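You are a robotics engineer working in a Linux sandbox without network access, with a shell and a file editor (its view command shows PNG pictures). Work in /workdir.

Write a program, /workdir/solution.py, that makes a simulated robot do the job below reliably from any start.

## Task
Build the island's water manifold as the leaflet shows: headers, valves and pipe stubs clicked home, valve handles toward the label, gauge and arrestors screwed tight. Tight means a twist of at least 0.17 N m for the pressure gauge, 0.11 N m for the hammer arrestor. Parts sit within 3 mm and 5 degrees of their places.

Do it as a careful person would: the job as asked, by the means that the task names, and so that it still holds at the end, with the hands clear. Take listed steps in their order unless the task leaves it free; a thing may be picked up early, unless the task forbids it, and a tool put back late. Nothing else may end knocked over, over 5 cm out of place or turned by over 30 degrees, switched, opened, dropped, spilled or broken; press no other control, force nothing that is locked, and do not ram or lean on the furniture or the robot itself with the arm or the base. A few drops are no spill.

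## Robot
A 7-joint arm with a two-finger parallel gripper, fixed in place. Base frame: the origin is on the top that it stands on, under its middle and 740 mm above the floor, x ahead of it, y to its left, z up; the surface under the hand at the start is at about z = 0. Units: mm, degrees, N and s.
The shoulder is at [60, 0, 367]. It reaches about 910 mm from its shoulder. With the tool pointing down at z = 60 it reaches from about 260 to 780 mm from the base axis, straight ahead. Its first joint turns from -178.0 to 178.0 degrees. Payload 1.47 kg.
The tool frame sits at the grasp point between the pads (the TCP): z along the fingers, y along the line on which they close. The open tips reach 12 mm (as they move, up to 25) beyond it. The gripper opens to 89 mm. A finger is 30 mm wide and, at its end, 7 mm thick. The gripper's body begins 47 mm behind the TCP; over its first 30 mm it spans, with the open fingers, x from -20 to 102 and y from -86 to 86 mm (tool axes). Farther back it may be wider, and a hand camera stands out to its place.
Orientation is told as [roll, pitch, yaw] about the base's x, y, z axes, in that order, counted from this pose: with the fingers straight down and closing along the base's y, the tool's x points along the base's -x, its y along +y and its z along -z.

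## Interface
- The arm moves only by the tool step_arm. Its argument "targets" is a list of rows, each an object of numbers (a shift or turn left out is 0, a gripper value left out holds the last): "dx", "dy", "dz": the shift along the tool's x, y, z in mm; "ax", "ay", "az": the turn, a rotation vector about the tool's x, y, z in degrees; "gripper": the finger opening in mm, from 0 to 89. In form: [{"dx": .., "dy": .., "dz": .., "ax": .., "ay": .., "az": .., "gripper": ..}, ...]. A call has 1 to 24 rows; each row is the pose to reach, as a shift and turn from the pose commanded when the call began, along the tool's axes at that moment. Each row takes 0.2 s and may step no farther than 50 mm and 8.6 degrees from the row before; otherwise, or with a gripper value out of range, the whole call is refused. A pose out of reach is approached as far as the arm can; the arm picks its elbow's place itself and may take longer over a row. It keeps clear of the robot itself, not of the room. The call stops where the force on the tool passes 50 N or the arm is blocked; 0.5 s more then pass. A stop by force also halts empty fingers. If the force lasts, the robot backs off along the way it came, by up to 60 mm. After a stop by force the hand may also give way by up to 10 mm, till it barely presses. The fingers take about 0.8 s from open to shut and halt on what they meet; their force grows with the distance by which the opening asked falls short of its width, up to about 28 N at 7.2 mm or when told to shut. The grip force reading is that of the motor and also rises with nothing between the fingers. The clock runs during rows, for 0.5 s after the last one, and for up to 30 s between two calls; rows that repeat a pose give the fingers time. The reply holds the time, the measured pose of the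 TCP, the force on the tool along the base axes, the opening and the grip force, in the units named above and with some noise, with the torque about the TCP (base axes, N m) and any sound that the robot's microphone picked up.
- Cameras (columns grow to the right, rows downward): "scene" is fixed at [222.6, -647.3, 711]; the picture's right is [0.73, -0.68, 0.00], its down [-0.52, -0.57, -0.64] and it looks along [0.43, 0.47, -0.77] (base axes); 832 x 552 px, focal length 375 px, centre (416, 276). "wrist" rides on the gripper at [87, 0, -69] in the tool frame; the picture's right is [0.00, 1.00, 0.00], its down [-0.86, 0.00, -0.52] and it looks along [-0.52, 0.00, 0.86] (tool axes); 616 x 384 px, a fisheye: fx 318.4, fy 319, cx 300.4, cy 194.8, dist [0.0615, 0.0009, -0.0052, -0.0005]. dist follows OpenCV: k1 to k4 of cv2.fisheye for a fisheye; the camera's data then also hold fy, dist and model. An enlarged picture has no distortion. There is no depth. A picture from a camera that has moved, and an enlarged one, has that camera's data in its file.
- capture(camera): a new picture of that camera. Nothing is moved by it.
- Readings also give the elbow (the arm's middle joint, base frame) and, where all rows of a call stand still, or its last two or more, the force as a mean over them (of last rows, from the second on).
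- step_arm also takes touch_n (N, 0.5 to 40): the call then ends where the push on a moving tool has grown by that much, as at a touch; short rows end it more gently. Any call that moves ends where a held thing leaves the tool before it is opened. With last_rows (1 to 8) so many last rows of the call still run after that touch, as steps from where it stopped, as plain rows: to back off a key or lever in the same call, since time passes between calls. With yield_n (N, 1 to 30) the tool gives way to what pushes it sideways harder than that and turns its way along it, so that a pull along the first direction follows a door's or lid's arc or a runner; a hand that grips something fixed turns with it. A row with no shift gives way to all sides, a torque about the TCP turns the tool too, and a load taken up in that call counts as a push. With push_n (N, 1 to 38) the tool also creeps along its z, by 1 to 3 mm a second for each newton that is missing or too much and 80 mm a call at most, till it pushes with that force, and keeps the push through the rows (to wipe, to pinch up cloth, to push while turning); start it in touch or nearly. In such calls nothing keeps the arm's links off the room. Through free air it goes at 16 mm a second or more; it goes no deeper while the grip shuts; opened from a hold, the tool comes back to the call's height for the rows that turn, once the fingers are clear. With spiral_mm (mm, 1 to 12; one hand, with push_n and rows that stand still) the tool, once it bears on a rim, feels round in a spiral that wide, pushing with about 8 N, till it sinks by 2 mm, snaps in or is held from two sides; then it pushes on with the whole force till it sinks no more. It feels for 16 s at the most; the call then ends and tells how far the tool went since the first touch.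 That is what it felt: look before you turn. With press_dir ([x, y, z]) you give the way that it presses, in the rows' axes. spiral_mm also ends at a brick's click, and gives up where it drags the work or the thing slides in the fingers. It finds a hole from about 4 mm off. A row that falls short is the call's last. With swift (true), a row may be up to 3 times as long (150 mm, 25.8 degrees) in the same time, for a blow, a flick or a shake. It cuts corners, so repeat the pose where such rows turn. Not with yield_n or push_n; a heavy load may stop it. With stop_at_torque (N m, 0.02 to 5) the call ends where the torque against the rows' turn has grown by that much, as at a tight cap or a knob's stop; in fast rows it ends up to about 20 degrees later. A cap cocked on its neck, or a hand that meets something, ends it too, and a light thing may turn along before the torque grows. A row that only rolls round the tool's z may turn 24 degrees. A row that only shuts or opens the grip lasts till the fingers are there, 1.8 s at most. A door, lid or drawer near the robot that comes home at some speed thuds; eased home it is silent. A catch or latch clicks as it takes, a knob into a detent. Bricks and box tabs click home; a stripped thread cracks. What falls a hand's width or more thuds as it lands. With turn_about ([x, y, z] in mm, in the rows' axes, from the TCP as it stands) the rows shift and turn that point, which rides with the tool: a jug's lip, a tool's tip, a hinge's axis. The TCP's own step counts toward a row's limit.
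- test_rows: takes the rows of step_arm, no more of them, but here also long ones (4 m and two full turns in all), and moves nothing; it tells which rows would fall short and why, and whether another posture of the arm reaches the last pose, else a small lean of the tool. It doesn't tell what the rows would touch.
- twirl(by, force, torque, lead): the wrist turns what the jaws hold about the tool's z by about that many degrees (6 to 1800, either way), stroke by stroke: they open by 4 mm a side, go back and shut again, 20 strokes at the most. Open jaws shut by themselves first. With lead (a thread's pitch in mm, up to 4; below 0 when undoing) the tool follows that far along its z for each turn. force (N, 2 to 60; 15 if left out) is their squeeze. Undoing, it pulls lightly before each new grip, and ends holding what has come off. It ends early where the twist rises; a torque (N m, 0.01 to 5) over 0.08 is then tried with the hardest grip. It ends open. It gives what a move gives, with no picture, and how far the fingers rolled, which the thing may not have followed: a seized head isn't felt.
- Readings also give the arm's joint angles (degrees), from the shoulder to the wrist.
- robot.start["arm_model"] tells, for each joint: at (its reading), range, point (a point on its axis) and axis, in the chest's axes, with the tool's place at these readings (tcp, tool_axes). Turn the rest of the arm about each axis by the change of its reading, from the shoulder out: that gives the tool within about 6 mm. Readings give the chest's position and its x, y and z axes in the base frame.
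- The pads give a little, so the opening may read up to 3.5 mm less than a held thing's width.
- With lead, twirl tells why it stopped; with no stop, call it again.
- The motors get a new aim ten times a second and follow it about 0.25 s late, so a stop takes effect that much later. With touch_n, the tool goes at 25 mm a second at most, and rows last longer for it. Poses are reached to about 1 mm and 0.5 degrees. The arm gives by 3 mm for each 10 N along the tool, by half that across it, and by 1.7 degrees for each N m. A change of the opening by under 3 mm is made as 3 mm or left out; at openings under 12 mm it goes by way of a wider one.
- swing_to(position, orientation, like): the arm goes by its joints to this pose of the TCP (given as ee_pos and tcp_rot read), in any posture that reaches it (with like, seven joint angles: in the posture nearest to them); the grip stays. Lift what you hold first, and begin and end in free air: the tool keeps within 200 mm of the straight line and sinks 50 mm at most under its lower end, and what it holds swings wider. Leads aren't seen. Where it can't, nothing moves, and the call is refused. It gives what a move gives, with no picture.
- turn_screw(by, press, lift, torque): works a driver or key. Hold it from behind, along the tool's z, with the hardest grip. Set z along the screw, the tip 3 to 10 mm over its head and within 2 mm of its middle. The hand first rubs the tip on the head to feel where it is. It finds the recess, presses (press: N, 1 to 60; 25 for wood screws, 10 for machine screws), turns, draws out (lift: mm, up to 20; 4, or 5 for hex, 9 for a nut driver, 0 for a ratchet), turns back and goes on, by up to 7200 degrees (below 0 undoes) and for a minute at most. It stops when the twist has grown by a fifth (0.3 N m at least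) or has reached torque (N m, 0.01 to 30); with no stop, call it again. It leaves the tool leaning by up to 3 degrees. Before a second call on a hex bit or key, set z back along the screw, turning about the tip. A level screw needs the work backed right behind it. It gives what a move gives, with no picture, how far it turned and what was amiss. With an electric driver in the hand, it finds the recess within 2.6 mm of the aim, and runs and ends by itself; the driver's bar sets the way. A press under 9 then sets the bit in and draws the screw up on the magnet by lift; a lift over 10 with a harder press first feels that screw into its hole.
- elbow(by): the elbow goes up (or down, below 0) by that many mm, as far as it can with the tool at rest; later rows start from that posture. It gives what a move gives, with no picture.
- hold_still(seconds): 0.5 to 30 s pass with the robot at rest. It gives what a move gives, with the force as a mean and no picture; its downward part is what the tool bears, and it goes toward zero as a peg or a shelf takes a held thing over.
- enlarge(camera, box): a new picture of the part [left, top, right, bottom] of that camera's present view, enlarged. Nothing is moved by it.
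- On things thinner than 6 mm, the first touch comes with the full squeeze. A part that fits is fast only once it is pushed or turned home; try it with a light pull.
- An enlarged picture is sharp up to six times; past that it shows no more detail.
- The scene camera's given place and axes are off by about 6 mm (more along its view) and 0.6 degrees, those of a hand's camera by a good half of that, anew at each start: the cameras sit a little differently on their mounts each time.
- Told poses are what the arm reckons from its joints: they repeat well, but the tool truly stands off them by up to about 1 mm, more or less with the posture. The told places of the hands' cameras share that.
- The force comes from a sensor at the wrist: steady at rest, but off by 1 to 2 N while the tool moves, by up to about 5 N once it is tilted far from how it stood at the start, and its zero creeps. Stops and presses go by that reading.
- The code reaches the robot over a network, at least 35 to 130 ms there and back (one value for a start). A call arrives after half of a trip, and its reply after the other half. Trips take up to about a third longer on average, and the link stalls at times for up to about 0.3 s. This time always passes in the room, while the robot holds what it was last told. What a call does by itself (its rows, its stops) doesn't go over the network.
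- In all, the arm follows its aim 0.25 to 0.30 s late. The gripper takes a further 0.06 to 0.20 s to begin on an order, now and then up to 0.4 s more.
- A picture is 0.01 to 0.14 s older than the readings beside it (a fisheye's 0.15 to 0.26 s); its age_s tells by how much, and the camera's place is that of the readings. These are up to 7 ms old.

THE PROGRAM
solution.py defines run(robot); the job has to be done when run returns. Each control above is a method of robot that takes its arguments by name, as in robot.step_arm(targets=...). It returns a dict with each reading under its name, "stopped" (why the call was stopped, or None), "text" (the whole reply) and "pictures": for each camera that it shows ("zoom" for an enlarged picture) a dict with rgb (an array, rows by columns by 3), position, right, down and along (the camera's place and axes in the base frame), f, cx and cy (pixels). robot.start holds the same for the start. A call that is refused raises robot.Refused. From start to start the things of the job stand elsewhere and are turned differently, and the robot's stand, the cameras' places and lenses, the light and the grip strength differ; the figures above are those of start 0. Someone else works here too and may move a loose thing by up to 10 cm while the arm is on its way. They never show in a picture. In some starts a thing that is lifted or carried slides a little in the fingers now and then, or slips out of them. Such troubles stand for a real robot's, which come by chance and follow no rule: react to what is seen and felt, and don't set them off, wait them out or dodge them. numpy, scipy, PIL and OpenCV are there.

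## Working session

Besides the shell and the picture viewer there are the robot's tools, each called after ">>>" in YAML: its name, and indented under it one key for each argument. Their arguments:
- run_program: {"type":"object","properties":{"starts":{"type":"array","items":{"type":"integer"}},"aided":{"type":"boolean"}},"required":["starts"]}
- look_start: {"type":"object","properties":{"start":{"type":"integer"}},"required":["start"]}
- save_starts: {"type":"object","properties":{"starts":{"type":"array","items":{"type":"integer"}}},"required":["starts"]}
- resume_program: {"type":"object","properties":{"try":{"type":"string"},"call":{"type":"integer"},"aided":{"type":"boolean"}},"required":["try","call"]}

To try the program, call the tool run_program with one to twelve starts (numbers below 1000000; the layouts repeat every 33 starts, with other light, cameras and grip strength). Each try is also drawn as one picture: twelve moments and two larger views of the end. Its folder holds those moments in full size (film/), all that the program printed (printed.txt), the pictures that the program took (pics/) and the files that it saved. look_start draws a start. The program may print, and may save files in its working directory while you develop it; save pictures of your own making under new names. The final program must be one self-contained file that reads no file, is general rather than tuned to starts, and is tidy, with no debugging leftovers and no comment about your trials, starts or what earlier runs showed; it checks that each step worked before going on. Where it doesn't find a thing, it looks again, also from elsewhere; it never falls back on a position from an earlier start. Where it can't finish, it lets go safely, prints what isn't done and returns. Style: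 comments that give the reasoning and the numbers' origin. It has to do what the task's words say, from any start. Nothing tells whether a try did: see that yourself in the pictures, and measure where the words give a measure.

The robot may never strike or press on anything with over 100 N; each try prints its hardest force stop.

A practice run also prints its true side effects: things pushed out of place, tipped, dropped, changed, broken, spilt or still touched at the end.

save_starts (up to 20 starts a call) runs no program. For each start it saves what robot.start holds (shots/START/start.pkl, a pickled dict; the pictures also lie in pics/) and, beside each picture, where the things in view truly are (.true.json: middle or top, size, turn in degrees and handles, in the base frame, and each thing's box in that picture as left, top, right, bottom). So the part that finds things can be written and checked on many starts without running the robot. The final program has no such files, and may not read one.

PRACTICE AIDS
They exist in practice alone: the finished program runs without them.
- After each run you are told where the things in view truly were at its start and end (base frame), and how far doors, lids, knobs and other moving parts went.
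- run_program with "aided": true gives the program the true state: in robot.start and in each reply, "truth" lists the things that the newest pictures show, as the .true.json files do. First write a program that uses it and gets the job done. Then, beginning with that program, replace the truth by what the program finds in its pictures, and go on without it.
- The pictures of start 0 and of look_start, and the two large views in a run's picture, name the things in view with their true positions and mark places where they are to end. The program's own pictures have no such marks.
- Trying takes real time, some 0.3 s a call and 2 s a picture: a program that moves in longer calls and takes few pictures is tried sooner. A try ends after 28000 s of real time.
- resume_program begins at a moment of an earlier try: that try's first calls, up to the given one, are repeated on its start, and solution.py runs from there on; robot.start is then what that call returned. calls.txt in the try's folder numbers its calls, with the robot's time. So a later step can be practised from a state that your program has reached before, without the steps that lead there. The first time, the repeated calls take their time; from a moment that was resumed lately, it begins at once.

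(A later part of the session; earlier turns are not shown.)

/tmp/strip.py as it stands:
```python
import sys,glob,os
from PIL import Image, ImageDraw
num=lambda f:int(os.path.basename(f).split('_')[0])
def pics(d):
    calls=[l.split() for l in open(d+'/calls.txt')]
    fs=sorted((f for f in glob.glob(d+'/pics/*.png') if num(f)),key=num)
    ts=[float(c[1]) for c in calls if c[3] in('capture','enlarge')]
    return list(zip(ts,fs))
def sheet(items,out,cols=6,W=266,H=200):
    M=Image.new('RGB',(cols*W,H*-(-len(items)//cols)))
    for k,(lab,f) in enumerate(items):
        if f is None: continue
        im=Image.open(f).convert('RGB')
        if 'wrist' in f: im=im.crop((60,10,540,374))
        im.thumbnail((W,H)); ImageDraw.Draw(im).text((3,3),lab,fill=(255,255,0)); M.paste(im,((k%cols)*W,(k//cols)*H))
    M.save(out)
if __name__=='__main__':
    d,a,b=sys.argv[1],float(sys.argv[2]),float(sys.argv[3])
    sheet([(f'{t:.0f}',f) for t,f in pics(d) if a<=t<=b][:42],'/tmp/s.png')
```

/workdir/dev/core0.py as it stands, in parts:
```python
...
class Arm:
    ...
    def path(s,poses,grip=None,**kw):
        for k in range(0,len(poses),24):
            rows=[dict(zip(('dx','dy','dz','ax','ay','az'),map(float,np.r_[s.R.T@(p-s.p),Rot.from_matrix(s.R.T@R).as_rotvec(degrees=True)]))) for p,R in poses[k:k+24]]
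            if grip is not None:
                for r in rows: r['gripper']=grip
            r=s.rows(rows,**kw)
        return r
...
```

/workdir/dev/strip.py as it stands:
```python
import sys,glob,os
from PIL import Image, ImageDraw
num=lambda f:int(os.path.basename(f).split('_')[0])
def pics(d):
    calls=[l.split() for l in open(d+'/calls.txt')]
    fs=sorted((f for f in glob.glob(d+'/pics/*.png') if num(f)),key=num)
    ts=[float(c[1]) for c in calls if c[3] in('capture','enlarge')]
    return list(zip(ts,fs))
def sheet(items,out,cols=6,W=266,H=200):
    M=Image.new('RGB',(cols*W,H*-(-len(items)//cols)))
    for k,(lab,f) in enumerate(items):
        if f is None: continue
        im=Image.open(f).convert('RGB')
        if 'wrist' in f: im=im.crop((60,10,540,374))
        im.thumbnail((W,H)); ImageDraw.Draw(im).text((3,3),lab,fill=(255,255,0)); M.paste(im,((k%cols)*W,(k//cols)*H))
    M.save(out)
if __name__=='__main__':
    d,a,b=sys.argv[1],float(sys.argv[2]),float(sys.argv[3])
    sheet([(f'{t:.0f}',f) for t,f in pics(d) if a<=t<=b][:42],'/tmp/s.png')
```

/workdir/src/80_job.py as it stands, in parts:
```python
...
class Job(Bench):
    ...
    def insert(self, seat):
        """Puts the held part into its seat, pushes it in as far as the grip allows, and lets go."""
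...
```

```bash
cd /workdir && python3 dev/strip.py runs/067_start628051 680 1100 && python3 - <<'E'
import sys
sys.path.insert(0,'dev')
import strip
print([(round(t),f.split('/')[-1][:-4]) for t,f in strip.pics('runs/067_start628051') if 680<t<1300])
E
```

```text
[(687, '469_zoom'), (693, '475_zoom'), (700, '481_zoom'), (707, '486_wrist'), (713, '489_wrist'), (722, '493_wrist'), (734, '500_wrist'), (739, '504_zoom'), (742, '507_zoom'), (751, '514_zoom'), (759, '520_wrist'), (764, '523_wrist'), (775, '528_wrist'), (787, '532_wrist'), (797, '535_wrist'), (808, '538_wrist'), (818, '542_wrist'), (829, '546_wrist'), (841, '552_wrist'), (848, '556_zoom'), (857, '563_zoom'), (865, '570_zoom'), (868, '573_wrist'), (874, '576_wrist'), (887, '580_wrist'), (900, '584_wrist'), (913, '589_wrist'), (926, '593_wrist'), (939, '597_wrist'), (953, '601_wrist'), (968, '607_wrist'), (1012, '628_wrist'), (1018, '633_zoom'), (1041, '648_zoom'), (1042, '650_zoom'), (1042, '651_zoom'), (1074, '676_zoom'), (1182, '747_wrist'), (1197, '758_zoom'), (1218, '772_zoom'), (1219, '774_zoom'), (1219, '775_zoom'), (1282, '821_zoom'), (1288, '825_wrist'), (1297, '830_zoom')]
```

View /tmp/s.png

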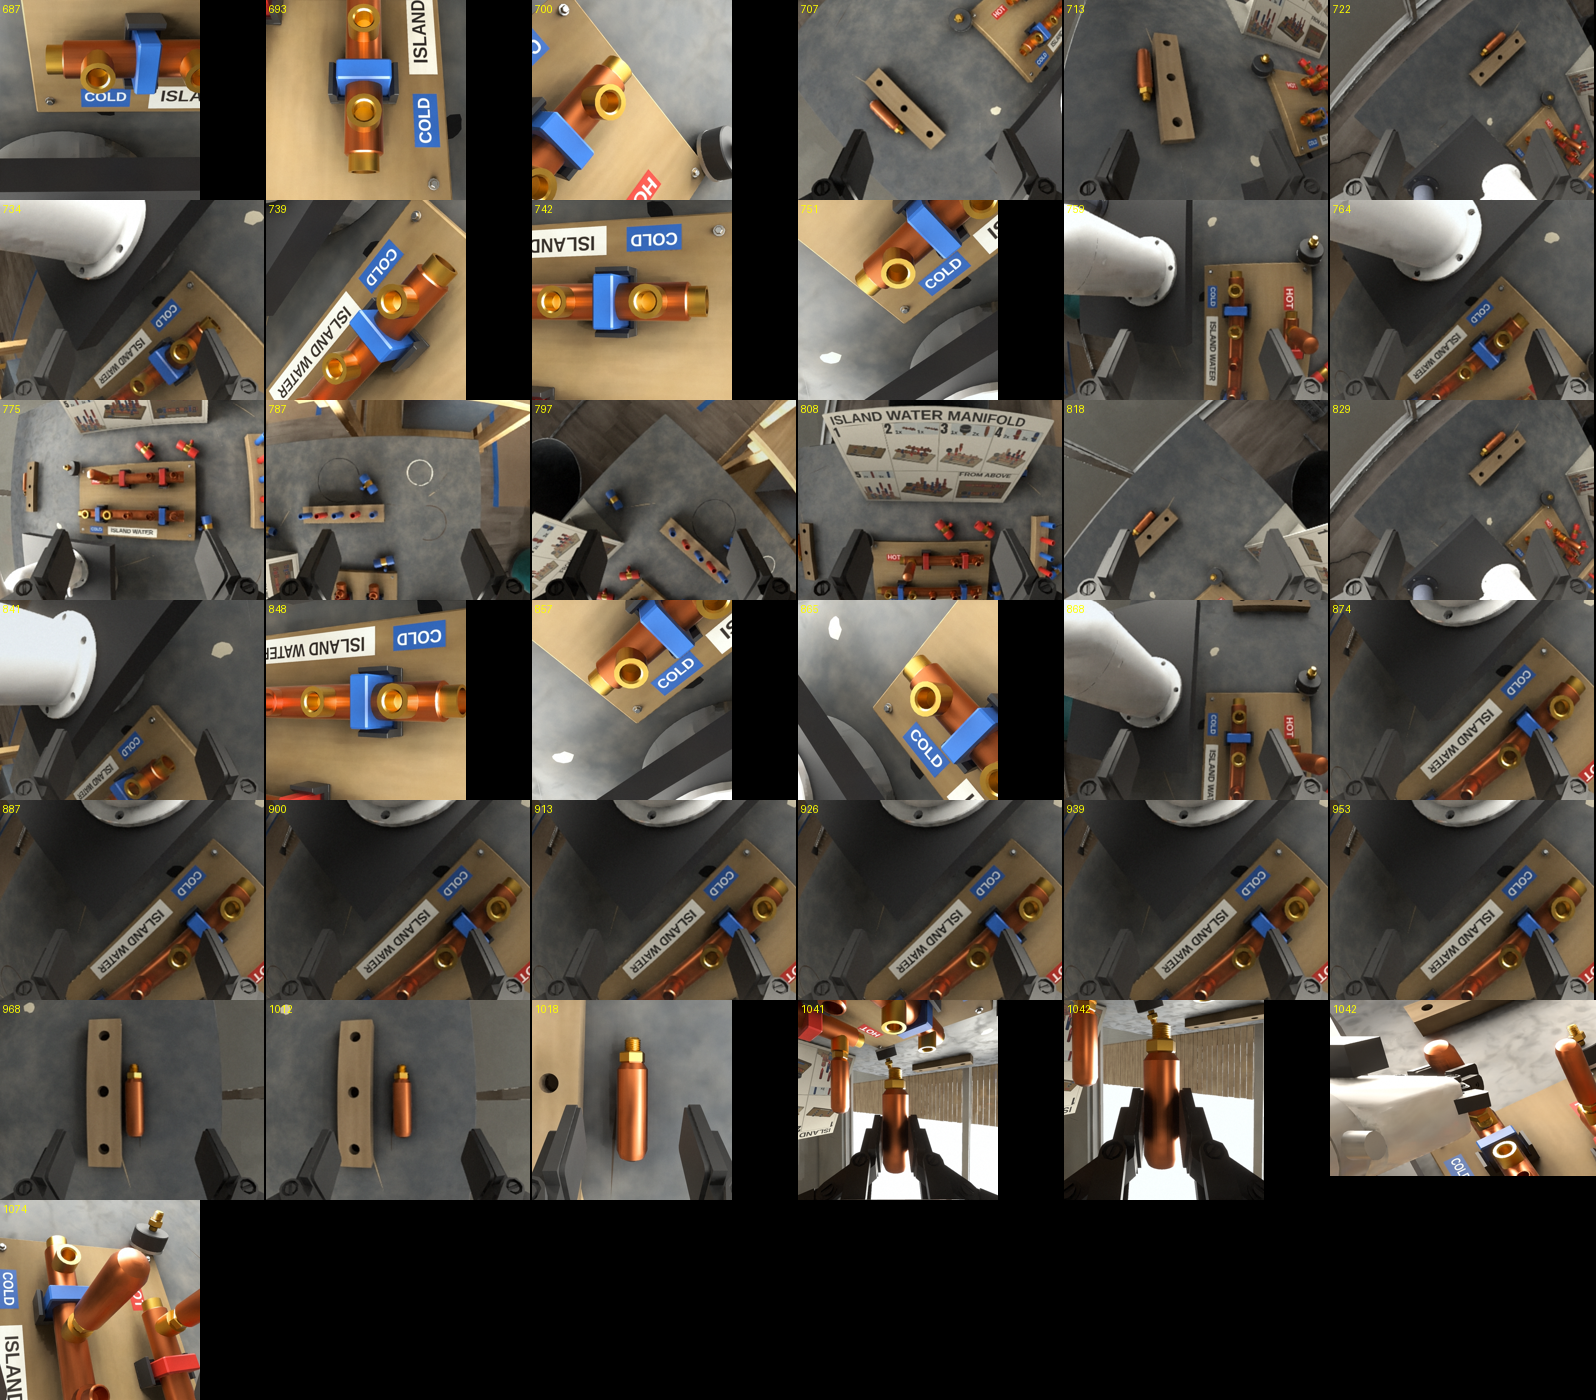

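```bash
cd /workdir && cat src/35_search.py
```

```text
# ---------------------------------------------------------------------------------------------
# Finding things
# ---------------------------------------------------------------------------------------------

PAIRS = 64  # of probes for each thing: enough for its smallest patch of colour to get a few
BENCH = (680, 500)  # what lies farther than this from the board's middle is off the bench
# Support and likeness add up to 1.3 or more for a thing in plain view, and under 1 for look-alikes.
SURE, LIKELY = 1.25, 1.05


@functools.cache
def probes(kind, rest, lean):
    """Pairs of points, one on a material and one just off it, as a slanting look would see them.

    lean is the look's slope in quarters. Returns the materials' numbers and points in the kind's
    own frame: first all inner ones, then all outer ones.
    """
    look = inverse(kind.rests[rest]) @ frame((0, 0, 0), (lean[0] / 4, lean[1] / 4, -1), X)
    corners = carry(inverse(look), kind.corners)
    gap = max(3.5, kind.radius / 18)
    step = np.sqrt(np.ptp(corners[:, 0]) * np.ptp(corners[:, 1])) / 40
    low, high = corners.min(0) - gap - 3 * step, corners.max(0) + gap + 3 * step
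    grid = np.stack(np.meshgrid(np.arange(low[0], high[0], step), np.arange(low[1], high[1], step),
                                [low[2]], indexing="ij"), -1)[:, :, 0]
    depth, piece = first_hit([(kind.solids, inverse(look))], grid.reshape(-1, 3), Z[None])
    seen = np.array([solid.colour for solid in kind.solids] + [""])[piece].reshape(grid.shape[:2])
    groups = []
    for number, material in enumerate(MATERIALS):
        if (seen == material).sum() < 6:
            continue
        inset, nearest = distance_transform_edt(seen == material, return_indices=True)
        inner = np.argwhere((inset >= min(gap / 2 / step + 0.5, 0.7 * inset.max()))
                            & (inset <= 2 * gap / step))
        rim = nearest[:, inner[:, 0], inner[:, 1]].T
        outer = np.rint(rim + unit(rim - inner) * (gap / step - 0.5)).astype(int)
        keep = seen[tuple(outer.T)] != material
        level = depth.reshape(seen.shape)[tuple(inner.T)][:, None] * Z
        groups.append(np.column_stack([np.full(len(inner), number), grid[tuple(inner.T)] + level,
                                       grid[tuple(outer.T)] + level])[keep])
    # Small patches tell much for their size, so each material counts by the root of its area.
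    shares = np.concatenate([np.full(len(group), max(1, len(group)) ** -0.5) for group in groups])
    chosen = np.vstack(groups)[np.random.default_rng(0).choice(len(shares), PAIRS, p=shares / shares.sum())]
    return np.tile(chosen[:, 0].astype(int), 2), carry(look, np.vstack([chosen[:, 1:4], chosen[:, 4:]]))


def probe_pixels(view, kind, T):
    """The materials and pixels of the probes for a thing at this pose."""
    rest = int(np.argmax([R[2, :3] @ T[2, :3] for R in kind.rests]))
    ray = kind.rests[rest][:3, :3] @ T[:3, :3].T @ (T[:3, 3] - view.eye)
    lean = np.clip(np.rint(4 * ray[:2] / max(-ray[2], 1)), -6, 6)
    materials, points = probes(kind, rest, tuple(lean))
    return materials, view.pixels(carry(T, points))


def contrasts(maps, materials, pixels):
    """For each pair: how much more the inner pixel shows the material. NaN where one is hidden."""
    at = np.clip(np.rint(pixels).astype(int), 0, np.array(maps.shape[:0:-1]) - 1)
    values = maps[materials, at[..., 1], at[..., 0]]
    return np.clip(values[..., :PAIRS] - values[..., PAIRS:], 0, 1)


def likeness(views, kind, T):
    """How well (0 to 1) the views show the thing there, and how much of it the best one takes in."""
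    totals, weights, best = np.zeros(len(MATERIALS)), np.full(len(MATERIALS), 1e-9), 0.0
    for view in views:
        materials, pixels = probe_pixels(view, kind, T)
        values = contrasts(view.maps, materials, pixels)
        seen = np.isfinite(values)
        nearness = (400 / np.linalg.norm(T[:3, 3] - view.eye)) ** 4
        np.add.at(totals, materials[:PAIRS][seen], nearness * values[seen])
        np.add.at(weights, materials[:PAIRS][seen], nearness)
        best = max(best, seen.mean())
    # A look-alike mostly lacks one of the materials, so the weakest of the main ones counts extra.
    weakest = (totals / weights)[weights > 0.12 * weights.sum()].min()
    return 0.7 * totals.sum() / weights.sum() + 0.3 * weakest, best


def sweep(view, kind, rest, level, free):
    """Tries a resting thing at all free pixels and turns. Returns the best (score, pose) pairs."""
    R = kind.rests[rest]
    above = carry(R, kind.solids[0].middle) + 400 * Z
    key = kind.solids[first_hit([(kind.solids, R)], above, -Z[None])[1][0]]
    key = kind.solids[0] if key.colour == "plain" else key
    anchor = carry(R, key.middle)
    size = kind.radius * view.focal[0] / view.eye[2]  # in pixels
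    stride = max(2, int(size / 28))
    shown = view.maps[MATERIALS.index(key.colour)]
    shown = np.nan_to_num(shown, nan=np.nanmedian(shown))
    if key.colour in ("white", "black"):
        shown = shown - cv2.blur(shown, (int(4 * size),) * 2)
    free = free & (cv2.dilate(shown, np.ones((5, 5))) > 0.4)  # spread over glare and print
    seeds = np.argwhere(free[::stride, ::stride])[:, ::-1] * stride
    step = np.clip(500 / kind.radius, 4, 12)
    yaws = [0] if kind.round and abs(R[2, 2]) > 0.99 else np.arange(0, 360, step)
    turned = [turn(Z, yaw) @ shifted(R, -anchor) for yaw in yaws]
    tiles = seeds // (20 * min(stride, 3)) @ [1, 1000]
    found = []
    for tile in np.unique(tiles):
        own = seeds[tiles == tile]
        place = view.on_level(own.mean(0), level + anchor[2])
        materials, pixels = zip(*[probe_pixels(view, kind, shifted(T, place)) for T in turned])
        values = contrasts(view.maps, np.array(materials), pixels + (own - own.mean(0))[:, None, None])
        scores = np.nan_to_num(values, nan=0.2).mean(-1)
        places = view.on_level(own, level + anchor[2])
        for _ in range(2):
            seed, yaw = np.unravel_index(scores.argmax(), scores.shape)
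            found.append((scores[seed, yaw], shifted(turned[yaw], places[seed])))
            scores[np.linalg.norm(places - places[seed], axis=1) < 20] = 0
    # The bar is low, so that things in shadow or half hidden stay in; the fit decides on them.
    return [entry for entry in found if entry[0] > 0.27]


def sweep_leaflet(views, board):
    """The best (score, pose) pairs for the leaflet, which faces the work from behind the board.

    It is too large for one view and too printed for the probes, but its sheet has a pale margin.
    """
    sheet = LEAFLET.solids[0].corners[[0, 4, 6, 2]]
    sides = np.roll(sheet, -1, 0) - sheet
    rim = (sheet + np.linspace(0.04, 0.96, PAIRS // 4)[:, None, None] * sides).reshape(-1, 3)
    inward = np.tile(7 * unit(np.roll(sides, -1, 0)), (PAIRS // 4, 1))
    places = carry(board, list(itertools.product(range(-240, 241, 10), range(120, 341, 10), [-BOARD_TOP])))
    found = []
    for yaw in azimuth(board[:3, 0]) + np.arange(-30, 31, 2):
        points = places[:, None] + carry(turn(Z, yaw), np.vstack([rim + inward, rim - inward]))
        pale = [contrasts(view.maps, MATERIALS.index("white"), view.pixels(points)) for view in views]
        scores = np.nansum(pale, (0, 2))
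        found += [(scores[k] / PAIRS, pose(places[k]) @ turn(Z, yaw)) for k in scores.argsort()[-5:]]
    return found


def resting_freedoms(kind, T, slack=1.0):
    """A thing slides and turns on its surface; slack lets it go farther, lean or lie higher."""
    middle = T[:3, 3]
    lean = slack * 60 / kind.radius
    freedoms = [(X, None, 5 * slack), (Y, None, 5 * slack), (Z, None, slack * 40 / kind.radius),
                (Z, middle, 10), (X, middle, lean), (Y, middle, lean)]
    return freedoms + ([(T[:3, 2], middle, 8 * slack)] if kind.name == "valve" else [])


class Thing:
    """A thing that has been seen. Once built in, it is no longer free to be anywhere else."""

    def __init__(self, kind, T, built=False):
        self.kind, self.pose, self.built = kind, T, built
        self.clicked, self.presses = False, 0
        self.mishaps = 0  # each one changes the next choice of grasp and of view

    @property
    def body(self):
        return self.kind.solids, self.pose

    @property
    def place(self):
        return self.pose[:3, 3]

    @property
    def points(self):
        return carry(self.pose, self.kind.points)

    def gap(self, points):
        """How far each point lies outside the thing."""
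        own = carry(inverse(self.pose), points)
        return np.min([solid.outside(own) for solid in self.kind.solids], axis=0)


def neighbours(things, kind, T):
    """The bodies that are near enough to hide a part of a thing at this pose."""
    return [thing.body for thing in things
            if np.linalg.norm(thing.place - T[:3, 3]) < thing.kind.radius + kind.radius + 60
            or thing.kind is LEAFLET]


def overlap(one, other):
    """Whether a piece of one lies in the other. Stubs do stand in their holder."""
    cores = carry(one.pose, [solid.middle for solid in one.kind.solids])
    return other.gap(cores).min() < 1 and (one.kind.name, other.kind) != ("stub", PIPE_HOLDER)


def alike(kind, A, B):
    """Whether two poses show the same thing lying the same way."""
    here, there = (carry(T, [solid.middle for solid in kind.solids]) for T in (A, B))
    apart = np.linalg.norm(here[:, None] - there, axis=2).min(1).max()
    return apart < max(10, kind.radius / 8) and abs(abs(A[2, 2]) - abs(B[2, 2])) < 0.3


def best_views(views, kind, T, count):
    def worth(view):
        return likeness([view], kind, T)[1] ** 2 * view.focal[0] / np.linalg.norm(T[:3, 3] - view.eye)
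    return sorted(views, key=worth, reverse=True)[:count]


def possible(kind, T, known):
    """Whether a thing can lie there: on the bench; a stub at its holder's height just where that stands."""
    def within(other_kind, half_sizes):
        return [(np.abs(carry(inverse(thing.pose), T[:3, 3])[:2]) < half_sizes).all()
                for thing in known if thing.kind is other_kind]

    raised = any(abs(T[2, 3] - level - kind.rests[0][2, 3]) < 4 for level in (0, BOARD_TOP))
    fits_holder = kind.name != "stub" or all(inside == raised for inside in within(PIPE_HOLDER, (125, 25)))
    return fits_holder and all(within(BOARD, BENCH))


def locate(views, kind, known, wanted, least=LIKELY, phantoms=()):
    """Finds up to so many more things of this kind. The views have the known ones struck out.

    Phantoms are things that a close look has not borne out; a find like them counts for less.
    """
    boards = [thing for thing in known if thing.kind is BOARD]
    checked = []

    def swept(rests):
        if kind is LEAFLET:
            yield from sweep_leaflet(views, boards[0].pose)
            return
        for view in views:
            on_board = view.covered([board.body for board in boards])
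            for rest in rests:
                yield from sweep(view, kind, rest, 0, view.unexplained & ~on_board)
                yield from sweep(view, kind, rest, BOARD_TOP, view.unexplained & on_board)

    def check(rests):
        candidates = [entry for entry in swept(rests) if possible(kind, entry[1], known)]
        candidates.sort(key=lambda entry: -entry[0] - likeness(views, kind, entry[1])[0])
        tried = []
        for _, T in candidates:
            if any(overlap(Thing(kind, T), thing) for thing in known) or any(alike(kind, T, old) for old in tried):
                continue
            fitted, met = fit(best_views(views, kind, T, 3), kind.solids, T, resting_freedoms(kind, T),
                              max(6, kind.radius / 12), neighbours(known, kind, T))
            tried.append(T)
            doubt = 0.12 * sum(phantom.kind is kind and alike(kind, fitted, phantom.pose) for phantom in phantoms)
            doubt -= 0.2 * (kind is LEAFLET)  # its print takes this much from its likeness
            checked.append((met + likeness(views, kind, fitted)[0] - doubt, Thing(kind, fitted)))
            note(kind, "candidate", fitted[:3, 3], fitted[:3, 2], round(met, 2), round(checked[-1][0] - met, 2))  #DBG
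            if len(tried) >= (wanted + 2 if len(best(SURE)) == wanted else 3 * wanted + 6):
                break

    def best(least):
        chosen = []
        for merit, thing in sorted(checked, key=lambda entry: -entry[0]):
            if merit > least and not any(overlap(thing, other) for other in chosen):
                chosen.append(thing)
        return chosen[:wanted]

    check(range(kind.usual))
    fallen = any(phantom.kind is kind for phantom in phantoms)  # it may then rest in any way
    if (fallen or len(best(LIKELY)) < wanted) and len(kind.rests) > kind.usual:
        check(range(kind.usual, len(kind.rests)))
    found = best(least)
    for view in views:
        view.strike_out(found)
    return found


def in_view(view, thing, others):
    """The share of a thing that a view takes in, with nothing else in front of it."""
    points = thing.points[::len(thing.kind.points) // 80]
    depths = np.linalg.norm(points - view.eye, axis=1)
    nearer = first_hit(others + view.hiders, view.eye, unit(points - view.eye))[0] < depths - 2
    return (view.shows(view.pixels(points)) & ~nearer).mean()


def at_rest(kind, T, level):
    """The pose nearest to T in which the thing rests on a surface at this height."""
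    def unlike(rest):
        tipped = abs(rest[2, 2] - T[2, 2]) if kind.round else angle_between(rest[2, :3], T[2, :3]) / 57
        return tipped + abs(level + rest[2, 3] - T[2, 3]) / 100

    rest = min(kind.rests + [rest @ END_OVER_END for rest in kind.rests if kind.two_ended], key=unlike)
    lengthwise = 2 if abs(rest[2, 2]) < 0.9 else 0
    yaw = azimuth(T[:3, lengthwise]) - azimuth(rest[:3, lengthwise])
    return pose((*T[:2, 3], level)) @ turn(Z, yaw) @ rest


def rim_length(views, solids, T, others, lenient=False):
    """How much of the outline the views show. Unlike the share, it doesn't favour a pose that hides much."""
    return sum(Outline(view, solids, T, others, lenient).search(1.5).matched(T) for view in views)


def seek_handle(views, kind, T, freedoms, others):
    """A valve's pose, with the handle sought by itself: it is small beside the body, and may point anywhere."""
    body, handle = kind.solids[:3], kind.solids[3:]
    T = fit(views, body, T, freedoms, 6, others + [(handle, T)])[0]
    spins = range(0, 360, 5 if abs(T[2, 2]) > 0.9 else 180)
    poses = [T @ turn(Z, spin) if abs(T[2, 2]) > 0.9 else turn(Z, spin, T[:3, 3]) @ T for spin in spins]
    lengths = [rim_length(views, handle, turned, others + [(body, T)], True) for turned in poses]
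    # Where the handle is hidden, chance decides; so it takes a clear gain to overrule what was thought.
    return poses[np.argmax(lengths) if max(lengths) > 1.1 * lengths[0] + 8 else 0]


def refit(views, thing, others, level):
    """A loose thing's pose and support: resting on this level, unless it clearly leans on something."""
    kind, start = thing.kind, thing.pose
    if kind.name == "valve":
        start = seek_handle(views, kind, start, resting_freedoms(kind, start, 0.5), others)
    T = at_rest(kind, start, level)
    flat, flat_met = fit(views, kind.solids, T, resting_freedoms(kind, T, 0.5), 7, others)
    if flat_met > 0.62 and abs(T[2, 3] - thing.place[2]) < 3:
        return flat, flat_met
    starts, freedoms = [start], resting_freedoms(kind, start, 4)
    if kind.name == "header":
        # One that leans is rolled about its tube and stands on an edge. A fit follows that by some 6 degrees.
        rolled = [start @ turn(X, roll) for roll in range(-48, 49, 12)]
        starts += [shifted(T, Z * (level - carry(T, kind.corners)[:, 2].min())) for T in rolled]
        freedoms.append((start[:3, 0], start[:3, 3], 6))
    tipped, met = max((fit(views, kind.solids, T, freedoms, 7, others) for T in starts), key=lambda entry: entry[1])
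    above_bench = carry(tipped, kind.corners)[:, 2].min() > level - 2
    return (tipped, met) if above_bench and met > flat_met + 0.15 else (flat, flat_met)


def refit_built(views, kind, T, others):
    """The pose and support of a part that should be at T, in its seat."""
    middle = T[:3, 3]
    freedoms = [(X, None, 2), (Y, None, 2), (Z, None, 2), (X, middle, 1), (Y, middle, 1), (Z, middle, 0.3)]
    if kind.name == "header":
        # One that has missed its clips lies on their lips, somewhat along them.
        starts = [T @ pose(shift) for shift in ((0, 0, 0), (-7, 0, 6), (7, 0, 6))]
        fits = [fit(views, kind.solids, start, freedoms, 6, others) for start in starts]
        return max(fits, key=lambda entry: entry[1])
    if kind.name == "stub":
        # It has some 3 degrees of play about its foot.
        freedoms = [(axis, None, 1) for axis in (X, Y, Z)] + [(axis, middle - Z * 40, 3) for axis in (X, Y)]
    if kind.name != "valve":
        return fit(views, kind.solids, T, freedoms, 6, others)
    T = seek_handle(views, kind, T, freedoms, others)
    others = others + [(kind.solids[:3], T)]
    freedoms = [(T[:3, 2], T[:3, 3], 5), (X, None, 1), (Y, None, 1), (Z, None, 1)]
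    T = fit(views, kind.solids[3:], T, freedoms, 2.5, others, True)[0]
    # The handle's bar is the proof, as a stub may hide the body. In full view it has some 40 points.
    return T, support([Outline(view, kind.solids[4:], T, others).search(1.5) for view in views], T, 35)


def refit_held(views, kind, T, width, others):
    """The pose of a part in the fingers that should be at T, or None if it can't be made out.

    Between the pads it can slide, tip about the closing line, and roll about its own axis. The
    first view is the wrist's, which looks along the plane of these moves and hardly sees depth.
    """
    across, closing, along = views[0].carrier[:3, :3].T
    pads = carry(views[0].carrier, Z * (fingertip(width) - 8))
    lengthwise = 0 if kind.name == "header" else 2

    def attempt(start, slack):
        freedoms = [(across, None, slack), (along, None, slack), (closing, None, 0.5),
                    (closing, pads, 1.5 * slack), (across, pads, 0.3), (along, pads, 0.3)]
        rolling = [] if kind.round else [(start[:3, lengthwise], start[:3, 3], slack)]
        fitted, share = fit(views, kind.solids, start, freedoms + rolling, 2.5 * slack, others, True)
        return rim_length(views, kind.solids, fitted, others, True), share, fitted

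    (length, share, fitted), least = attempt(T, 1), 0.33
    note("  hold", kind, "still", length, share, off(T, fitted))  #DBG
    if share < 0.72:
        ahead, aside = T[:3, lengthwise], np.cross(closing, T[:3, lengthwise])
        starts = [turn(closing, tip, pads) @ shifted(T, ahead * slide)
                  for tip, slide in itertools.product((0, -12, 12, -26, 26), (0, -8, 8))]
        starts += [shifted(T, np.array([ahead, aside]).T @ heading(bearing)[:2] * slide)
                   for slide, step in ((7, 60), (14, 45)) for bearing in range(90, 450, step)]
        slid = max((attempt(start, 3) for start in starts), key=lambda entry: entry[0])
        note("  hold", kind, "slid", *slid[:2], off(T, slid[2]))  #DBG
        # The freer fit always gains a little by chance; a true slide gains half as much again.
        if slid[0] > 1.2 * length + 15:
            length, share, fitted = attempt(slid[2], 2)
            least = 0.6  # among so many tries, a wrong one may reach a half
    if share < least:
        return None
    # The pictures and the plan of the grasp are each good to about 0.7 mm.
    moved = np.linalg.norm(carry(fitted, kind.corners) - carry(T, kind.corners), axis=1).mean()
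    return blend(T, fitted, 0.5 + 0.5 * ramp(moved, 1.5, 3.5))


def bench_grey(pictures):
    """The camera's colour cast, from the grey bench that fills most of the pictures' middles."""
    rgb = np.vstack([cv2.blur(np.float32(rgb), (5, 5))[60:-60:4, 120:-120:4].reshape(-1, 3)
                     for rgb in pictures])
    rgb = rgb[(rgb.min(1) > 35) & (rgb.max(1) < 235)]
    tints = rgb / rgb.mean(1, keepdims=True)
    grey = np.ones(3)
    for spread in (0.4, 0.25, 0.15, 0.1):
        grey = np.median(tints[np.ptp(tints / grey, axis=1) < spread], axis=0)
    return grey
```

```bash
cd /workdir && cat src/30_vision.py; cat dev/lib.py dev/py; cat dev/resume_last.txt
```

```text
# ---------------------------------------------------------------------------------------------
# Seeing
# ---------------------------------------------------------------------------------------------

MATERIALS = ["blue", "red", "copper", "brass", "wood", "white", "black"]


def colour_share(colour, rgb):
    """How much (0 to 1) white-balanced pixels look like this material.

    Measured hues: red -5 to 8, copper 12 to 26, brass 33 to 46, blue near 215. Wood shares the
    hue of brass, but its saturation stays under 0.5; the bench's stays under 0.2.
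    """
    hsv = cv2.cvtColor(np.float32(rgb).reshape(1, -1, 3), cv2.COLOR_RGB2HSV).reshape(rgb.shape)
    hue, saturation, value = (hsv[..., 0] + 60) % 360 - 60, hsv[..., 1], hsv[..., 2]
    hues, saturations = {
        "blue": ((185, 200, 235, 250), (0.17, 0.35, 1.1, 1.2)),
        "red": ((-30, -15, 7, 12), (0.22, 0.42, 1.1, 1.2)),
        "copper": ((7, 12, 26, 31), (0.30, 0.50, 1.1, 1.2)),
        "brass": ((25, 31, 52, 62), (0.46, 0.58, 1.1, 1.2)),
        "wood": ((22, 28, 42, 52), (0.17, 0.27, 0.52, 0.62)),
        "grey": ((-99, -98, 398, 399), (-1, -0.9, 0.17, 0.28)),
    }[colour]
    return (ramp(hue, *hues[:2]) * ramp(hue, hues[3], hues[2])
            * ramp(saturation, *saturations[:2]) * ramp(saturation, saturations[3], saturations[2])
            * ramp(value, 12, 30))


def edge_share(colour, inside, outside):
    """How much (0 to 1) a pair of colours looks like the rim of a piece of this material."""
    light_in, light_out = inside.mean(-1) + 4, outside.mean(-1) + 4
    if colour == "black":
        return ramp(light_in / light_out, 0.96, 0.76) * ramp(np.ptp(inside, axis=-1), 40, 22)
    if colour == "white":
        paler = ramp(inside.min(-1) / (outside.min(-1) + 4), 1.05, 1.3)
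        return paler * colour_share("grey", inside)
    own, other = colour_share(colour, inside), colour_share(colour, outside)
    if colour in ("copper", "brass"):
        # Glare on metal is no rim, but metal in glare against a darker ground is one.
        other = np.maximum(other, ramp(light_out / light_in, 1.15, 1.5) * ramp(light_out, 170, 215))
        own = np.maximum(own, 0.5 * ramp(light_in, 205, 235))
    return np.clip(own - other, 0, 1)


class View:
    """A picture, with its camera's place corrected by the calibration."""

    def __init__(self, picture, carrier, mount, grey, hiders):
        axes = np.column_stack([picture["right"], picture["down"], picture["along"]])
        self.told = pose(picture["position"], Rotation.from_matrix(axes).as_matrix())
        self.picture, self.carrier = picture, carrier
        self.correct(mount)
        self.focal = np.array([picture["f"], picture.get("fy", picture["f"])])
        self.centre = np.array([picture["cx"], picture["cy"]]) - 0.5  # pixels count from a corner
        self.bend = picture.get("dist")
        self.rgb = np.float32(picture["rgb"] / grey)
        self.smooth = cv2.GaussianBlur(self.rgb, (0, 0), 0.8)
        self.size = np.array(self.rgb.shape[1::-1])
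        self.hiders = list(hiders)  # (solids, pose) of the fingers and what else is in the way

    def correct(self, mount):
        """mount takes the camera from its told place to its true one, in its carrier's frame."""
        self.pose = self.carrier @ mount @ inverse(self.carrier) @ self.told

    @property
    def eye(self):
        return self.pose[:3, 3]

    def bent(self, angle):
        """OpenCV's fisheye model: the factor by which it stretches an angle off the axis."""
        return np.polyval(np.r_[self.bend[::-1], 1], angle * angle)

    def pixels(self, points):
        own = (np.asarray(points, float) - self.eye) @ self.pose[:3, :3]
        if self.bend is None:
            return own[..., :2] / np.maximum(own[..., 2:], 1) * self.focal + self.centre
        off = np.hypot(own[..., 0], own[..., 1]) + 1e-9
        angle = np.minimum(np.arctan2(off, own[..., 2]), 1.5)
        return own[..., :2] * (angle * self.bent(angle) / off)[..., None] * self.focal + self.centre

    def rays(self, pixels):
        flat = (np.asarray(pixels, float) - self.centre) / self.focal
        if self.bend is not None:
            off = np.linalg.norm(flat, axis=-1) + 1e-9
            angle = off
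            for _ in range(6):
                angle = off / self.bent(angle)
            flat = flat * (np.tan(angle) / off)[..., None]
        return unit(np.concatenate([flat, np.ones_like(flat[..., :1])], -1)) @ self.pose[:3, :3].T

    def on_level(self, pixels, height):
        rays = self.rays(pixels)
        return self.eye + rays * ((height - self.eye[2]) / np.minimum(rays[..., 2:], -0.01))

    def shows(self, pixels, margin=3):
        return ((pixels >= margin) & (pixels < self.size - 1 - margin)).all(-1)

    def covered(self, bodies):
        """The pixels that these (solids, pose) pairs take up, found on a coarser grid."""
        columns, rows = (np.arange(1, size, 3) for size in self.size)
        rays = self.rays(np.stack(np.meshgrid(columns, rows), -1).reshape(-1, 2))
        hit = first_hit(bodies, self.eye, rays)[1].reshape(len(rows), -1) >= 0
        return cv2.resize(np.uint8(hit), tuple(self.size), interpolation=cv2.INTER_NEAREST) > 0

    def maps(self):
        """For each material, how much each pixel shows it; NaN where the view is blocked.

        White and black count against their surroundings: by a factor of 1.35 and 1.6 in full.
        """
        maps = np.array([colour_share(material, self.smooth) for material in MATERIALS[:-2]]
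                        + [np.log(self.smooth.min(-1) + 4) / np.log(1.35),
                           -np.log(self.smooth.max(-1) + 4) / np.log(1.6)], np.float32)
        maps[-2] = cv2.morphologyEx(maps[-2], cv2.MORPH_CLOSE, np.ones((5, 5)))  # bridges print
        maps[:, self.covered(self.hiders)] = maps[:, [0, -1]] = maps[:, :, [0, -1]] = np.nan
        return maps

    def unexplained(self):
        """The pixels in which a thing may yet be found: within reach, not seen at too flat a slant."""
        ground = self.on_level(np.moveaxis(np.indices(self.size[::-1])[::-1], 0, -1), 0)
        return (np.isfinite(self.maps[0]) & (np.linalg.norm(ground - self.eye, axis=-1) < 1.7 * self.eye[2])
                & (np.linalg.norm(ground[..., :2], axis=-1) < 1100) & (ground[..., 0] > -150))

    def strike_out(self, things):
        """Takes the colours of these things out of the search. Things may lie on wood, though."""
        wood = [([solid for solid in thing.kind.solids if solid.colour == "wood"], thing.pose) for thing in things]
        rest = [([solid for solid in thing.kind.solids if solid.colour != "wood"], thing.pose) for thing in things]
        taken = self.covered(rest)
        self.maps[:-2, taken] *= 0
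        self.maps[MATERIALS.index("wood"), self.covered(wood)] *= 0
        self.unexplained[taken] = False

    def colours(self, pixels):
        at = [pixels[..., 1], pixels[..., 0]]
        return np.stack([map_coordinates(self.smooth[..., c], at, order=1, mode="nearest")
                         for c in range(3)], -1)


class Outline:
    """The points of a thing's outline that a view should show, and where it does show them.

    A lenient one also counts rims that show only as a change of shade: in glare, in deep shadow,
    or in front of something of the same colour.
    """

    def __init__(self, view, solids, T, others=(), lenient=False):
        self.view, self.lenient = view, lenient
        bodies = [(solids, T)] + list(others) + view.hiders
        palette = np.array([solid.colour for group, _ in bodies for solid in group] + [""])
        to_camera = inverse(view.pose) @ T
        spacing = max(1.5, np.sqrt(sum(solid.radius for solid in solids)) / 7)
        points, tangents, owners = [np.zeros((0, 3))], [np.zeros((0, 3))], [np.zeros(0, int)]
        for number, solid in enumerate(solids):
            own = carry(to_camera, solid.corners)
            if solid.colour == "plain" or own[:, 2].min() < 25:  # the picture cuts off what is nearer
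                continue
            rim = solid.corners[cv2.convexHull(np.float32(own[:, :2] / own[:, 2:]),
                                               returnPoints=False)[:, 0]]
            sides = np.roll(rim, -1, 0) - rim
            ends = np.cumsum(np.linalg.norm(sides, axis=1))
            at = np.arange(spacing / 2, ends[-1], spacing)
            side = np.searchsorted(ends, at)
            points.append(rim[side] + sides[side] - unit(sides[side]) * (ends[side] - at)[:, None])
            tangents.append(unit(sides[side]))
            owners.append(np.full(len(at), number))
        points, tangents, owners = map(np.concatenate, (points, tangents, owners))
        world = carry(T, points)
        pixels = view.pixels(world)
        along = view.pixels(world + 0.2 * tangents @ T[:3, :3].T) - pixels
        normals = unit(along[:, ::-1] * [1, -1])
        depth = np.linalg.norm(world - view.eye, axis=1)
        scale = view.focal[0] / depth  # pixels per mm
        nudge = normals * np.maximum(0.7 * scale, 1.0)[:, None]
        _, inner = first_hit(bodies, view.eye, view.rays(pixels - nudge))
        beyond, outer = first_hit(bodies, view.eye, view.rays(pixels + nudge))
        # An edge that runs along the line of sight is short in the picture, and counts less.
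        weights = np.linalg.norm(along, axis=1) / (0.2 * scale)
        distinct = (palette[outer] != palette[owners]) | (lenient & (beyond > depth + 12))
        keep = (inner == owners) & (beyond > depth - 1.5) & distinct & view.shows(pixels) & (weights > 0.2)
        self.points, self.normals, self.scale = points[keep], normals[keep], scale[keep]
        self.weights, self.palette, self.expected = weights[keep], palette[owners[keep]], pixels[keep]
        self.found, self.strength = self.expected, np.zeros(keep.sum())

    def search(self, reach):
        """Looks across the outline, this many mm each way, for the rim of each piece."""
        if not len(self.points):
            return self
        half = max(3.0, reach * np.median(self.scale))
        step = max(0.5, half / 24)
        offsets = np.arange(-np.ceil(half / step), np.ceil(half / step) + 1) * step
        gap = int(np.ceil(max(1.5, 0.35 * np.median(self.scale)) / step))
        wide = np.arange(-len(offsets) // 2 + 1 - gap, len(offsets) // 2 + 1 + gap) * step
        line = self.view.colours(self.expected[:, None] + wide[:, None] * self.normals[:, None])
        inside, outside = line[:, :-2 * gap], line[:, 2 * gap:]
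        share = np.zeros(inside.shape[:2])
        for colour in set(self.palette):
            rows = self.palette == colour
            share[rows] = edge_share(colour, inside[rows], outside[rows])
        if self.lenient:
            change = np.linalg.norm(inside - outside, axis=2) / (inside + outside + 20).mean(2)
            share = np.maximum(share, 0.3 * ramp(change, 0.08, 0.25))
        slope = np.linalg.norm(np.gradient(line, axis=1), axis=2)[:, gap:-gap]
        merit = share * np.sqrt(slope) * np.exp(-0.5 * (offsets / half) ** 2)
        rows, best = np.arange(len(line)), merit.argmax(1)
        # The materials tell which rim it is; the steepest change of colour tells just where.
        window = np.clip(best[:, None] + np.arange(-gap, gap + 1), 0, len(offsets) - 1)
        steep = slope[rows[:, None], window]
        steep = np.maximum(steep - 0.6 * steep.max(1, keepdims=True), 1e-9)
        offset = (offsets[window] * steep).sum(1) / steep.sum(1)
        self.found = self.expected + offset[:, None] * self.normals
        self.strength = ramp(share[rows, best], 0.1, 0.5) * self.view.shows(self.found)
        return self

    def misfit(self, T):
        """How far (mm) each point of the outline lies from the rim that was found."""
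        off = self.view.pixels(carry(T, self.points)) - self.found
        return (off * self.normals).sum(1) / self.scale

    def matched(self, T):
        """How many of the outline's points have a rim at their place."""
        return (self.weights * self.strength * (np.abs(self.misfit(T)) < np.maximum(0.8, 1.3 / self.scale))).sum()

    def trust(self, T, tolerance):
        tolerance = np.maximum(tolerance, 0.5 / self.scale)
        return self.weights * self.strength / (1 + (self.misfit(T) / tolerance) ** 2)


def refine(outlines, place, doubts, tolerance, start):
    """Gauss-Newton on the numbers that place(numbers) turns into a pose; doubts are their priors."""
    def misfits(numbers):
        T = place(numbers)
        return np.concatenate([outline.misfit(T) for outline in outlines])

    numbers = start.copy()
    for _ in range(3):
        slopes = np.column_stack([misfits(numbers + 0.01 * e) for e in np.eye(len(numbers))])
        now, T = misfits(numbers), place(numbers)
        slopes = (slopes - now[:, None]) / 0.01
        # Neighbouring points err together, so each is worth only a part of a measurement.
        trust = 0.5 * np.concatenate([outline.trust(T, tolerance) for outline in outlines])
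        prior = 1 / np.asarray(doubts, float) ** 2
        numbers -= np.linalg.solve(slopes.T @ (slopes * trust[:, None]) + np.diag(prior),
                                   slopes.T @ (now * trust) + prior * numbers)
    return numbers


def support(outlines, T, least=16):
    """The share of the outline along which the pictures show a rim. Under so many points prove little."""
    whole = sum(outline.weights.sum() for outline in outlines)
    return sum(outline.matched(T) for outline in outlines) / max(least, whole)


def converge(views, solids, place, doubts, reach, others, lenient=False, start=0):
    """Seeks the rims in ever narrower bands and refines. Returns the numbers and their support."""
    numbers = np.zeros(len(doubts)) + start
    for band in [reach] + [r for r in reach * 0.6 ** np.arange(8) if r > 1.5] + [1.5]:
        T = place(numbers)
        outlines = [Outline(view, solids, T, others, lenient).search(band) for view in views]
        numbers = refine(outlines, place, doubts, band / 4, numbers)
    return numbers, support(outlines, place(numbers))


def fit(views, solids, T, freedoms, reach, others=(), lenient=False):
    """Moves a model till its outline lies on the pictures' rims. Returns its pose and support.

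    A freedom is (axis, point, doubt): a shift along the axis if point is None, else a turn.
    """
    def place(numbers):
        moved = T
        for (axis, point, _), number in zip(freedoms, numbers):
            moved = (pose(axis * number) if point is None else turn(axis, number, point)) @ moved
        return moved

    numbers, met = converge(views, solids, place, [doubt for _, _, doubt in freedoms], reach, others, lenient)
    return place(numbers), met


def calibrate(views, T, others, seat_doubts, board_doubts, shift=(0, 0, 0)):
    """Fits a camera's true seat, from this shift on, and the board together. Returns both, and their support.

    The doubts are those of the seat's place and turn, and of the board's place and turn.
    """
    def mount(numbers):
        return pose(numbers[:3], Rotation.from_rotvec(numbers[3:6], degrees=True).as_matrix())

    def place(numbers):
        for view in views:
            view.correct(mount(numbers))
        return pose(numbers[6:9]) @ turn(Z, numbers[9], T[:3, 3]) @ T

    doubts = np.r_[np.repeat(seat_doubts, 3), board_doubts]
    numbers, met = converge(views, BOARD.solids, place, doubts, 2.5 * seat_doubts[0], others,
                            start=np.pad(shift, (0, 7)))
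    return place(numbers), mount(numbers), met
import sys,glob,json,pickle,os
sys.path.insert(0,'/workdir/dev')
import numpy as np
from PIL import Image
from mont import montage
np.set_printoptions(precision=2,suppress=True,linewidth=170)
for _f in sorted(glob.glob('/workdir/src/*.py')):
    exec(compile(open(_f).read(),_f,'exec'))
def load(path):
    path=path[:-4] if path.endswith('.png') else path
    d=json.load(open(path+'.json')); d['rgb']=np.array(Image.open(path+'.png').convert('RGB'))
    if 'dist' in d: d['dist']=np.array(d['dist'])
    return d
def fixpose(f): return pose(f[:3],Rotation.from_rotvec(f[3:6],degrees=True).as_matrix())
def draw(view,things,im=None,scale=1,reach=1.5,colour=None):
    if im is None: im=cv2.resize(np.uint8(np.clip(view.rgb,0,255)),None,fx=scale,fy=scale,interpolation=cv2.INTER_CUBIC)
    for solids,T in things:
        o=Outline(view,solids,T).search(reach)
        if not len(o.points): continue
        good=(o.strength>.5)&(abs(o.misfit(T))<np.maximum(.8,1.3/o.scale))
        for p,g in zip((o.expected+.5)*scale-.5,good): cv2.circle(im,(int(p[0]*8),int(p[1]*8)),8 if view.bend is None else 4,colour or ((0,255,0) if g else (255,0,255)),-1,cv2.LINE_AA,3)
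    return im
def ortho(s,O,U,V,ur,vr,sc,grid=10):
    u=np.arange(ur[0],ur[1],1/sc);v=np.arange(vr[1],vr[0],-1/sc)
    P=np.array(O)+u[None,:,None]*np.array(U)+v[:,None,None]*np.array(V)
    m=s.pixels(P).astype(np.float32); im=np.uint8(np.clip(cv2.remap(s.rgb,m[...,0],m[...,1],cv2.INTER_CUBIC),0,255))
    if grid:
        o=im.copy()
        for g in np.arange(np.ceil(ur[0]/grid)*grid,ur[1],grid): x=int(round((g-ur[0])*sc)); cv2.line(o,(x,0),(x,len(v)),(0,255,0),1)
        for g in np.arange(np.ceil(vr[0]/grid)*grid,vr[1],grid): y=int(round((vr[1]-g)*sc)); cv2.line(o,(0,y),(len(u),y),(0,255,0),1)
        im=cv2.addWeighted(im,.7,o,.3,0); k=max(1,int(np.ceil(35/(grid*sc))))*grid
        for g in np.arange(np.ceil(ur[0]/k)*k,ur[1],k): cv2.putText(im,f'{g:.0f}',(int((g-ur[0])*sc)+1,len(v)-3),0,.4,(255,255,0))
        for g in np.arange(np.ceil(vr[0]/k)*k,vr[1],k): cv2.putText(im,f'{g:.0f}',(1,int((vr[1]-g)*sc)-1),0,.4,(255,255,0))
    return im
def shapefit(views,build,par,place,pp,doubts=None,reaches=(4,3,2,1.5,1.5),mountfree=False,log=True):
    """fit shape parameters (dict) and pose parameters (array; place(pp)->T, may set view poses)"""
    from scipy.optimize import least_squares
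    keys=list(par); x0=np.r_[[par[k] for k in keys],pp]; x=x0.copy(); n=len(keys)
    for r in reaches:
        S=build(dict(zip(keys,x[:n]))); T=place(x[n:])
        os_=[Outline(v,S,T).search(r) for v in views]
        C=np.vstack([s.corners for s in S]); D=[]
        for i in range(n):
            y=x[:n].copy(); y[i]+=.01; D.append((np.vstack([s.corners for s in build(dict(zip(keys,y)))])-C)/.01)
        D=np.array(D); own=np.concatenate([[i]*len(s.corners) for i,s in enumerate(S)]); col=np.array([S[i].colour for i in own])
        M=[]
        for o in os_:
            m=np.zeros((n,len(o.points),3))
            for j,p in enumerate(o.points):
                best=(9,)
                for i,s in enumerate(S):
                    if s.colour!=o.palette[j] or abs((s.planes[:,:3]@p+s.planes[:,3]).max())>.05: continue
                    idx=np.where(own==i)[0]; d=C[idx]-p; L=np.linalg.norm(d,axis=1)+1e-9; c=(d/L[:,None])@(d/L[:,None]).T
                    a,b=np.unravel_index(c.argmin(),c.shape)
                    if c[a,b]<best[0]: best=(c[a,b],idx[a],idx[b],L[b]/(L[a]+L[b]))
                if len(best)>1: m[:,j]=D[:,best[1]]*best[3]+D[:,best[2]]*(1-best[3])
            M.append(m)
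        base=[o.points.copy() for o in os_]; xb=x.copy()
        def res(y):
            T=place(y[n:]); out=[]
            for o,b,m in zip(os_,base,M):
                o.points=b+np.tensordot(y[:n]-xb[:n],m,1); out.append(o.misfit(T)*np.sqrt(o.weights*o.strength*np.minimum(1,o.scale/2)))
            return np.concatenate(out+[(y-x0)*.03])
        s=least_squares(res,x,loss='cauchy',f_scale=r/6); x=s.x
    print({k:round(float(v),2) for k,v in zip(keys,x[:n])},x[n:],'support',round(support(os_,place(x[n:])),2),'med',np.median(abs(s.fun[s.fun!=0])).round(3))
    return build(dict(zip(keys,x[:n]))),place(x[n:]),x[n:]
def truth(s):
    out={}
    for c in ('scene','wrist'):
        d=json.load(open(f'/workdir/shots/{s%33}/pics/000_{c}.true.json'))
        for t in d['things']: out[(t['name'],tuple(t['centre']))]=t
    return list(out.values())
def survey_pics(run): return [load(f) for f in sorted(glob.glob(f'/workdir/runs/{run}/pics/*_wrist.png'))[1:7]]
MOUNT=pose([87,0,-69],np.c_[[0,1,0],[-.856,0,-.517],[-.517,0,.856]])
def mkview(p,mount=np.eye(4),grey=np.ones(3),w=88,tool=None):
    if tool is None:
        told=pose(p['position'],Rotation.from_matrix(np.c_[p['right'],p['down'],p['along']]).as_matrix()); tool=told@inverse(MOUNT)
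    return View(p,tool,mount,grey,[(finger_shapes(w),tool),(STAND,np.eye(4))])
COL={'blue':(60,110,255),'red':(230,40,40),'copper':(200,110,60),'brass':(220,190,60),'wood':(190,160,110),'white':(240,240,240),'black':(20,20,20),'plain':(150,150,150)}
def topdown(things,extra=(),x=(-150,850),y=(-900,800),sc=0.45,title=''):
    im=np.full((int((x[1]-x[0])*sc),int((y[1]-y[0])*sc),3),100,np.uint8)
    S=[(s.colour,carry(T,s.corners)) for solids,T in [t.body for t in things]+[(STAND[:3],np.eye(4))]+list(extra) for s in solids]
    for c,P in sorted(S,key=lambda e:e[1][:,2].max()):
        h=cv2.convexHull(np.int32(np.c_[(y[1]-P[:,1]),(x[1]-P[:,0])]*sc*16)); cv2.fillConvexPoly(im,h,COL[c],cv2.LINE_AA,4)
    cv2.putText(im,title,(5,15),0,.5,(255,255,0)); return im
def rested(t):
    if t.kind is not BOARD:
        R=max(t.kind.rests,key=lambda R:R[2,:3]@t.pose[2,:3]); a=np.argmin(abs(R[2,:3])); t.pose=pose([*t.place[:2],0])@turn(Z,azimuth(t.pose[:3,a])-azimuth(R[:3,a]))@R
    return t
def layout(r): return [rested(Thing(KINDS[i],T)) for i,T in pickle.load(open(f'/tmp/k{r}.pkl','rb'))]
def records(run):
    out=[]; f=open(f'/workdir/runs/{run}/fits.pkl','rb')
    while True:
        try: out.append(pickle.load(f))
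        except EOFError: return out
@functools.cache
def _index(run): return [(p[:-5],json.load(open(p))) for p in sorted(glob.glob(f'/workdir/runs/{run}/pics/*.json')) if 'true' not in p]
def views_of(run,r):
    V=[]
    for pos,along,f,chk,carrier,(cam,tool,w,q) in r['views']:
        C=[e[0] for e in _index(run) if np.linalg.norm(np.array(e[1]['position'])-pos)<.15 and abs(e[1]['f']-f)<.2 and np.abs(np.array(e[1]['along'])-along).max()<2e-4]
        for p in C:
            d=load(p)
            if int(d['rgb'][::16,::16].sum())==chk: break
        if cam=='wrist': H=[(finger_shapes(w)+HAND_BODY[:1],tool),(STAND,np.eye(4))]
        else:
            _,fa,wr=forward(q)[:,0]; H=[(finger_shapes(w)+HAND_BODY,tool),(FOREARM_SHAPE,fa),(WRIST_SHAPE,wr),(STAND,np.eye(4))]
        V.append(View(d,carrier,*r['cams'][cam],H)); V[-1].name=os.path.basename(p)
        if cam=='scene' and r['tag']=='hold' and r.get('drift') is not None: V[-1].pose=shifted(V[-1].pose,r['drift'])
    return V
TN={'header':'header','valve':'valve','stub':'stub','arrestor':'arrestor','gauge':'gauge'}
def true_of(r):
    k=KINDS[r['kind']]; C=[t for t in r['truth'] or [] if k.name in t['name']]
    return min(C,key=lambda t:np.linalg.norm(t['centre']-r['T'][:3,3])) if C else None
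def box_middle(k,T): return carry(T,(k.corners.min(0)+k.corners.max(0))/2)
def others_of(r): return [(KINDS[i].solids,T) for i,T in r['others']]
def overlay(view,solids,T,others=(),reach=1.5):
    im=np.uint8(np.clip(view.rgb,0,255)).copy(); o=Outline(view,solids,T,others).search(reach)
    if len(o.points):
        good=(o.strength>.5)&(abs(o.misfit(T))<np.maximum(.8,1.3/o.scale))
        for p,g in zip(o.expected,good): cv2.circle(im,(int(p[0]*8),int(p[1]*8)),12 if view.bend is None else 5,(0,255,0) if g else (255,0,255),-1,cv2.LINE_AA,3)
    return im
def states(run): return sorted((float(os.path.basename(f)[6:-4]),f) for f in glob.glob(f'/workdir/runs/{run}/state_*.pkl'))
def state(run,t):
    d=pickle.load(open([f for a,f in states(run) if a<=t][-1],'rb')); things=[]
    for i,T,b,c in d['things']: things.append(Thing(KINDS[i],T,b)); things[-1].clicked=c
    return things
#!/bin/bash
PYTHONPATH=/workdir/dev:$PYTHONPATH exec python3 "$@"
/workdir/runs/050_start135312/state_1511.1.pkl
job = Job(arm.robot)
job.survey(520)
steps = leaflet_steps(job.things[0])
blue, red = steps[0][0][0], steps[0][1][0]
part = job.loose(HEADERS['red'])[0]
part.pose, part.built, part.clicked, red.part, red.done, blue.tried = red.pose, True, True, part, True, True
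job.build(steps[:1])
job.stand_back()
print(blue.done, blue.setbacks)
```

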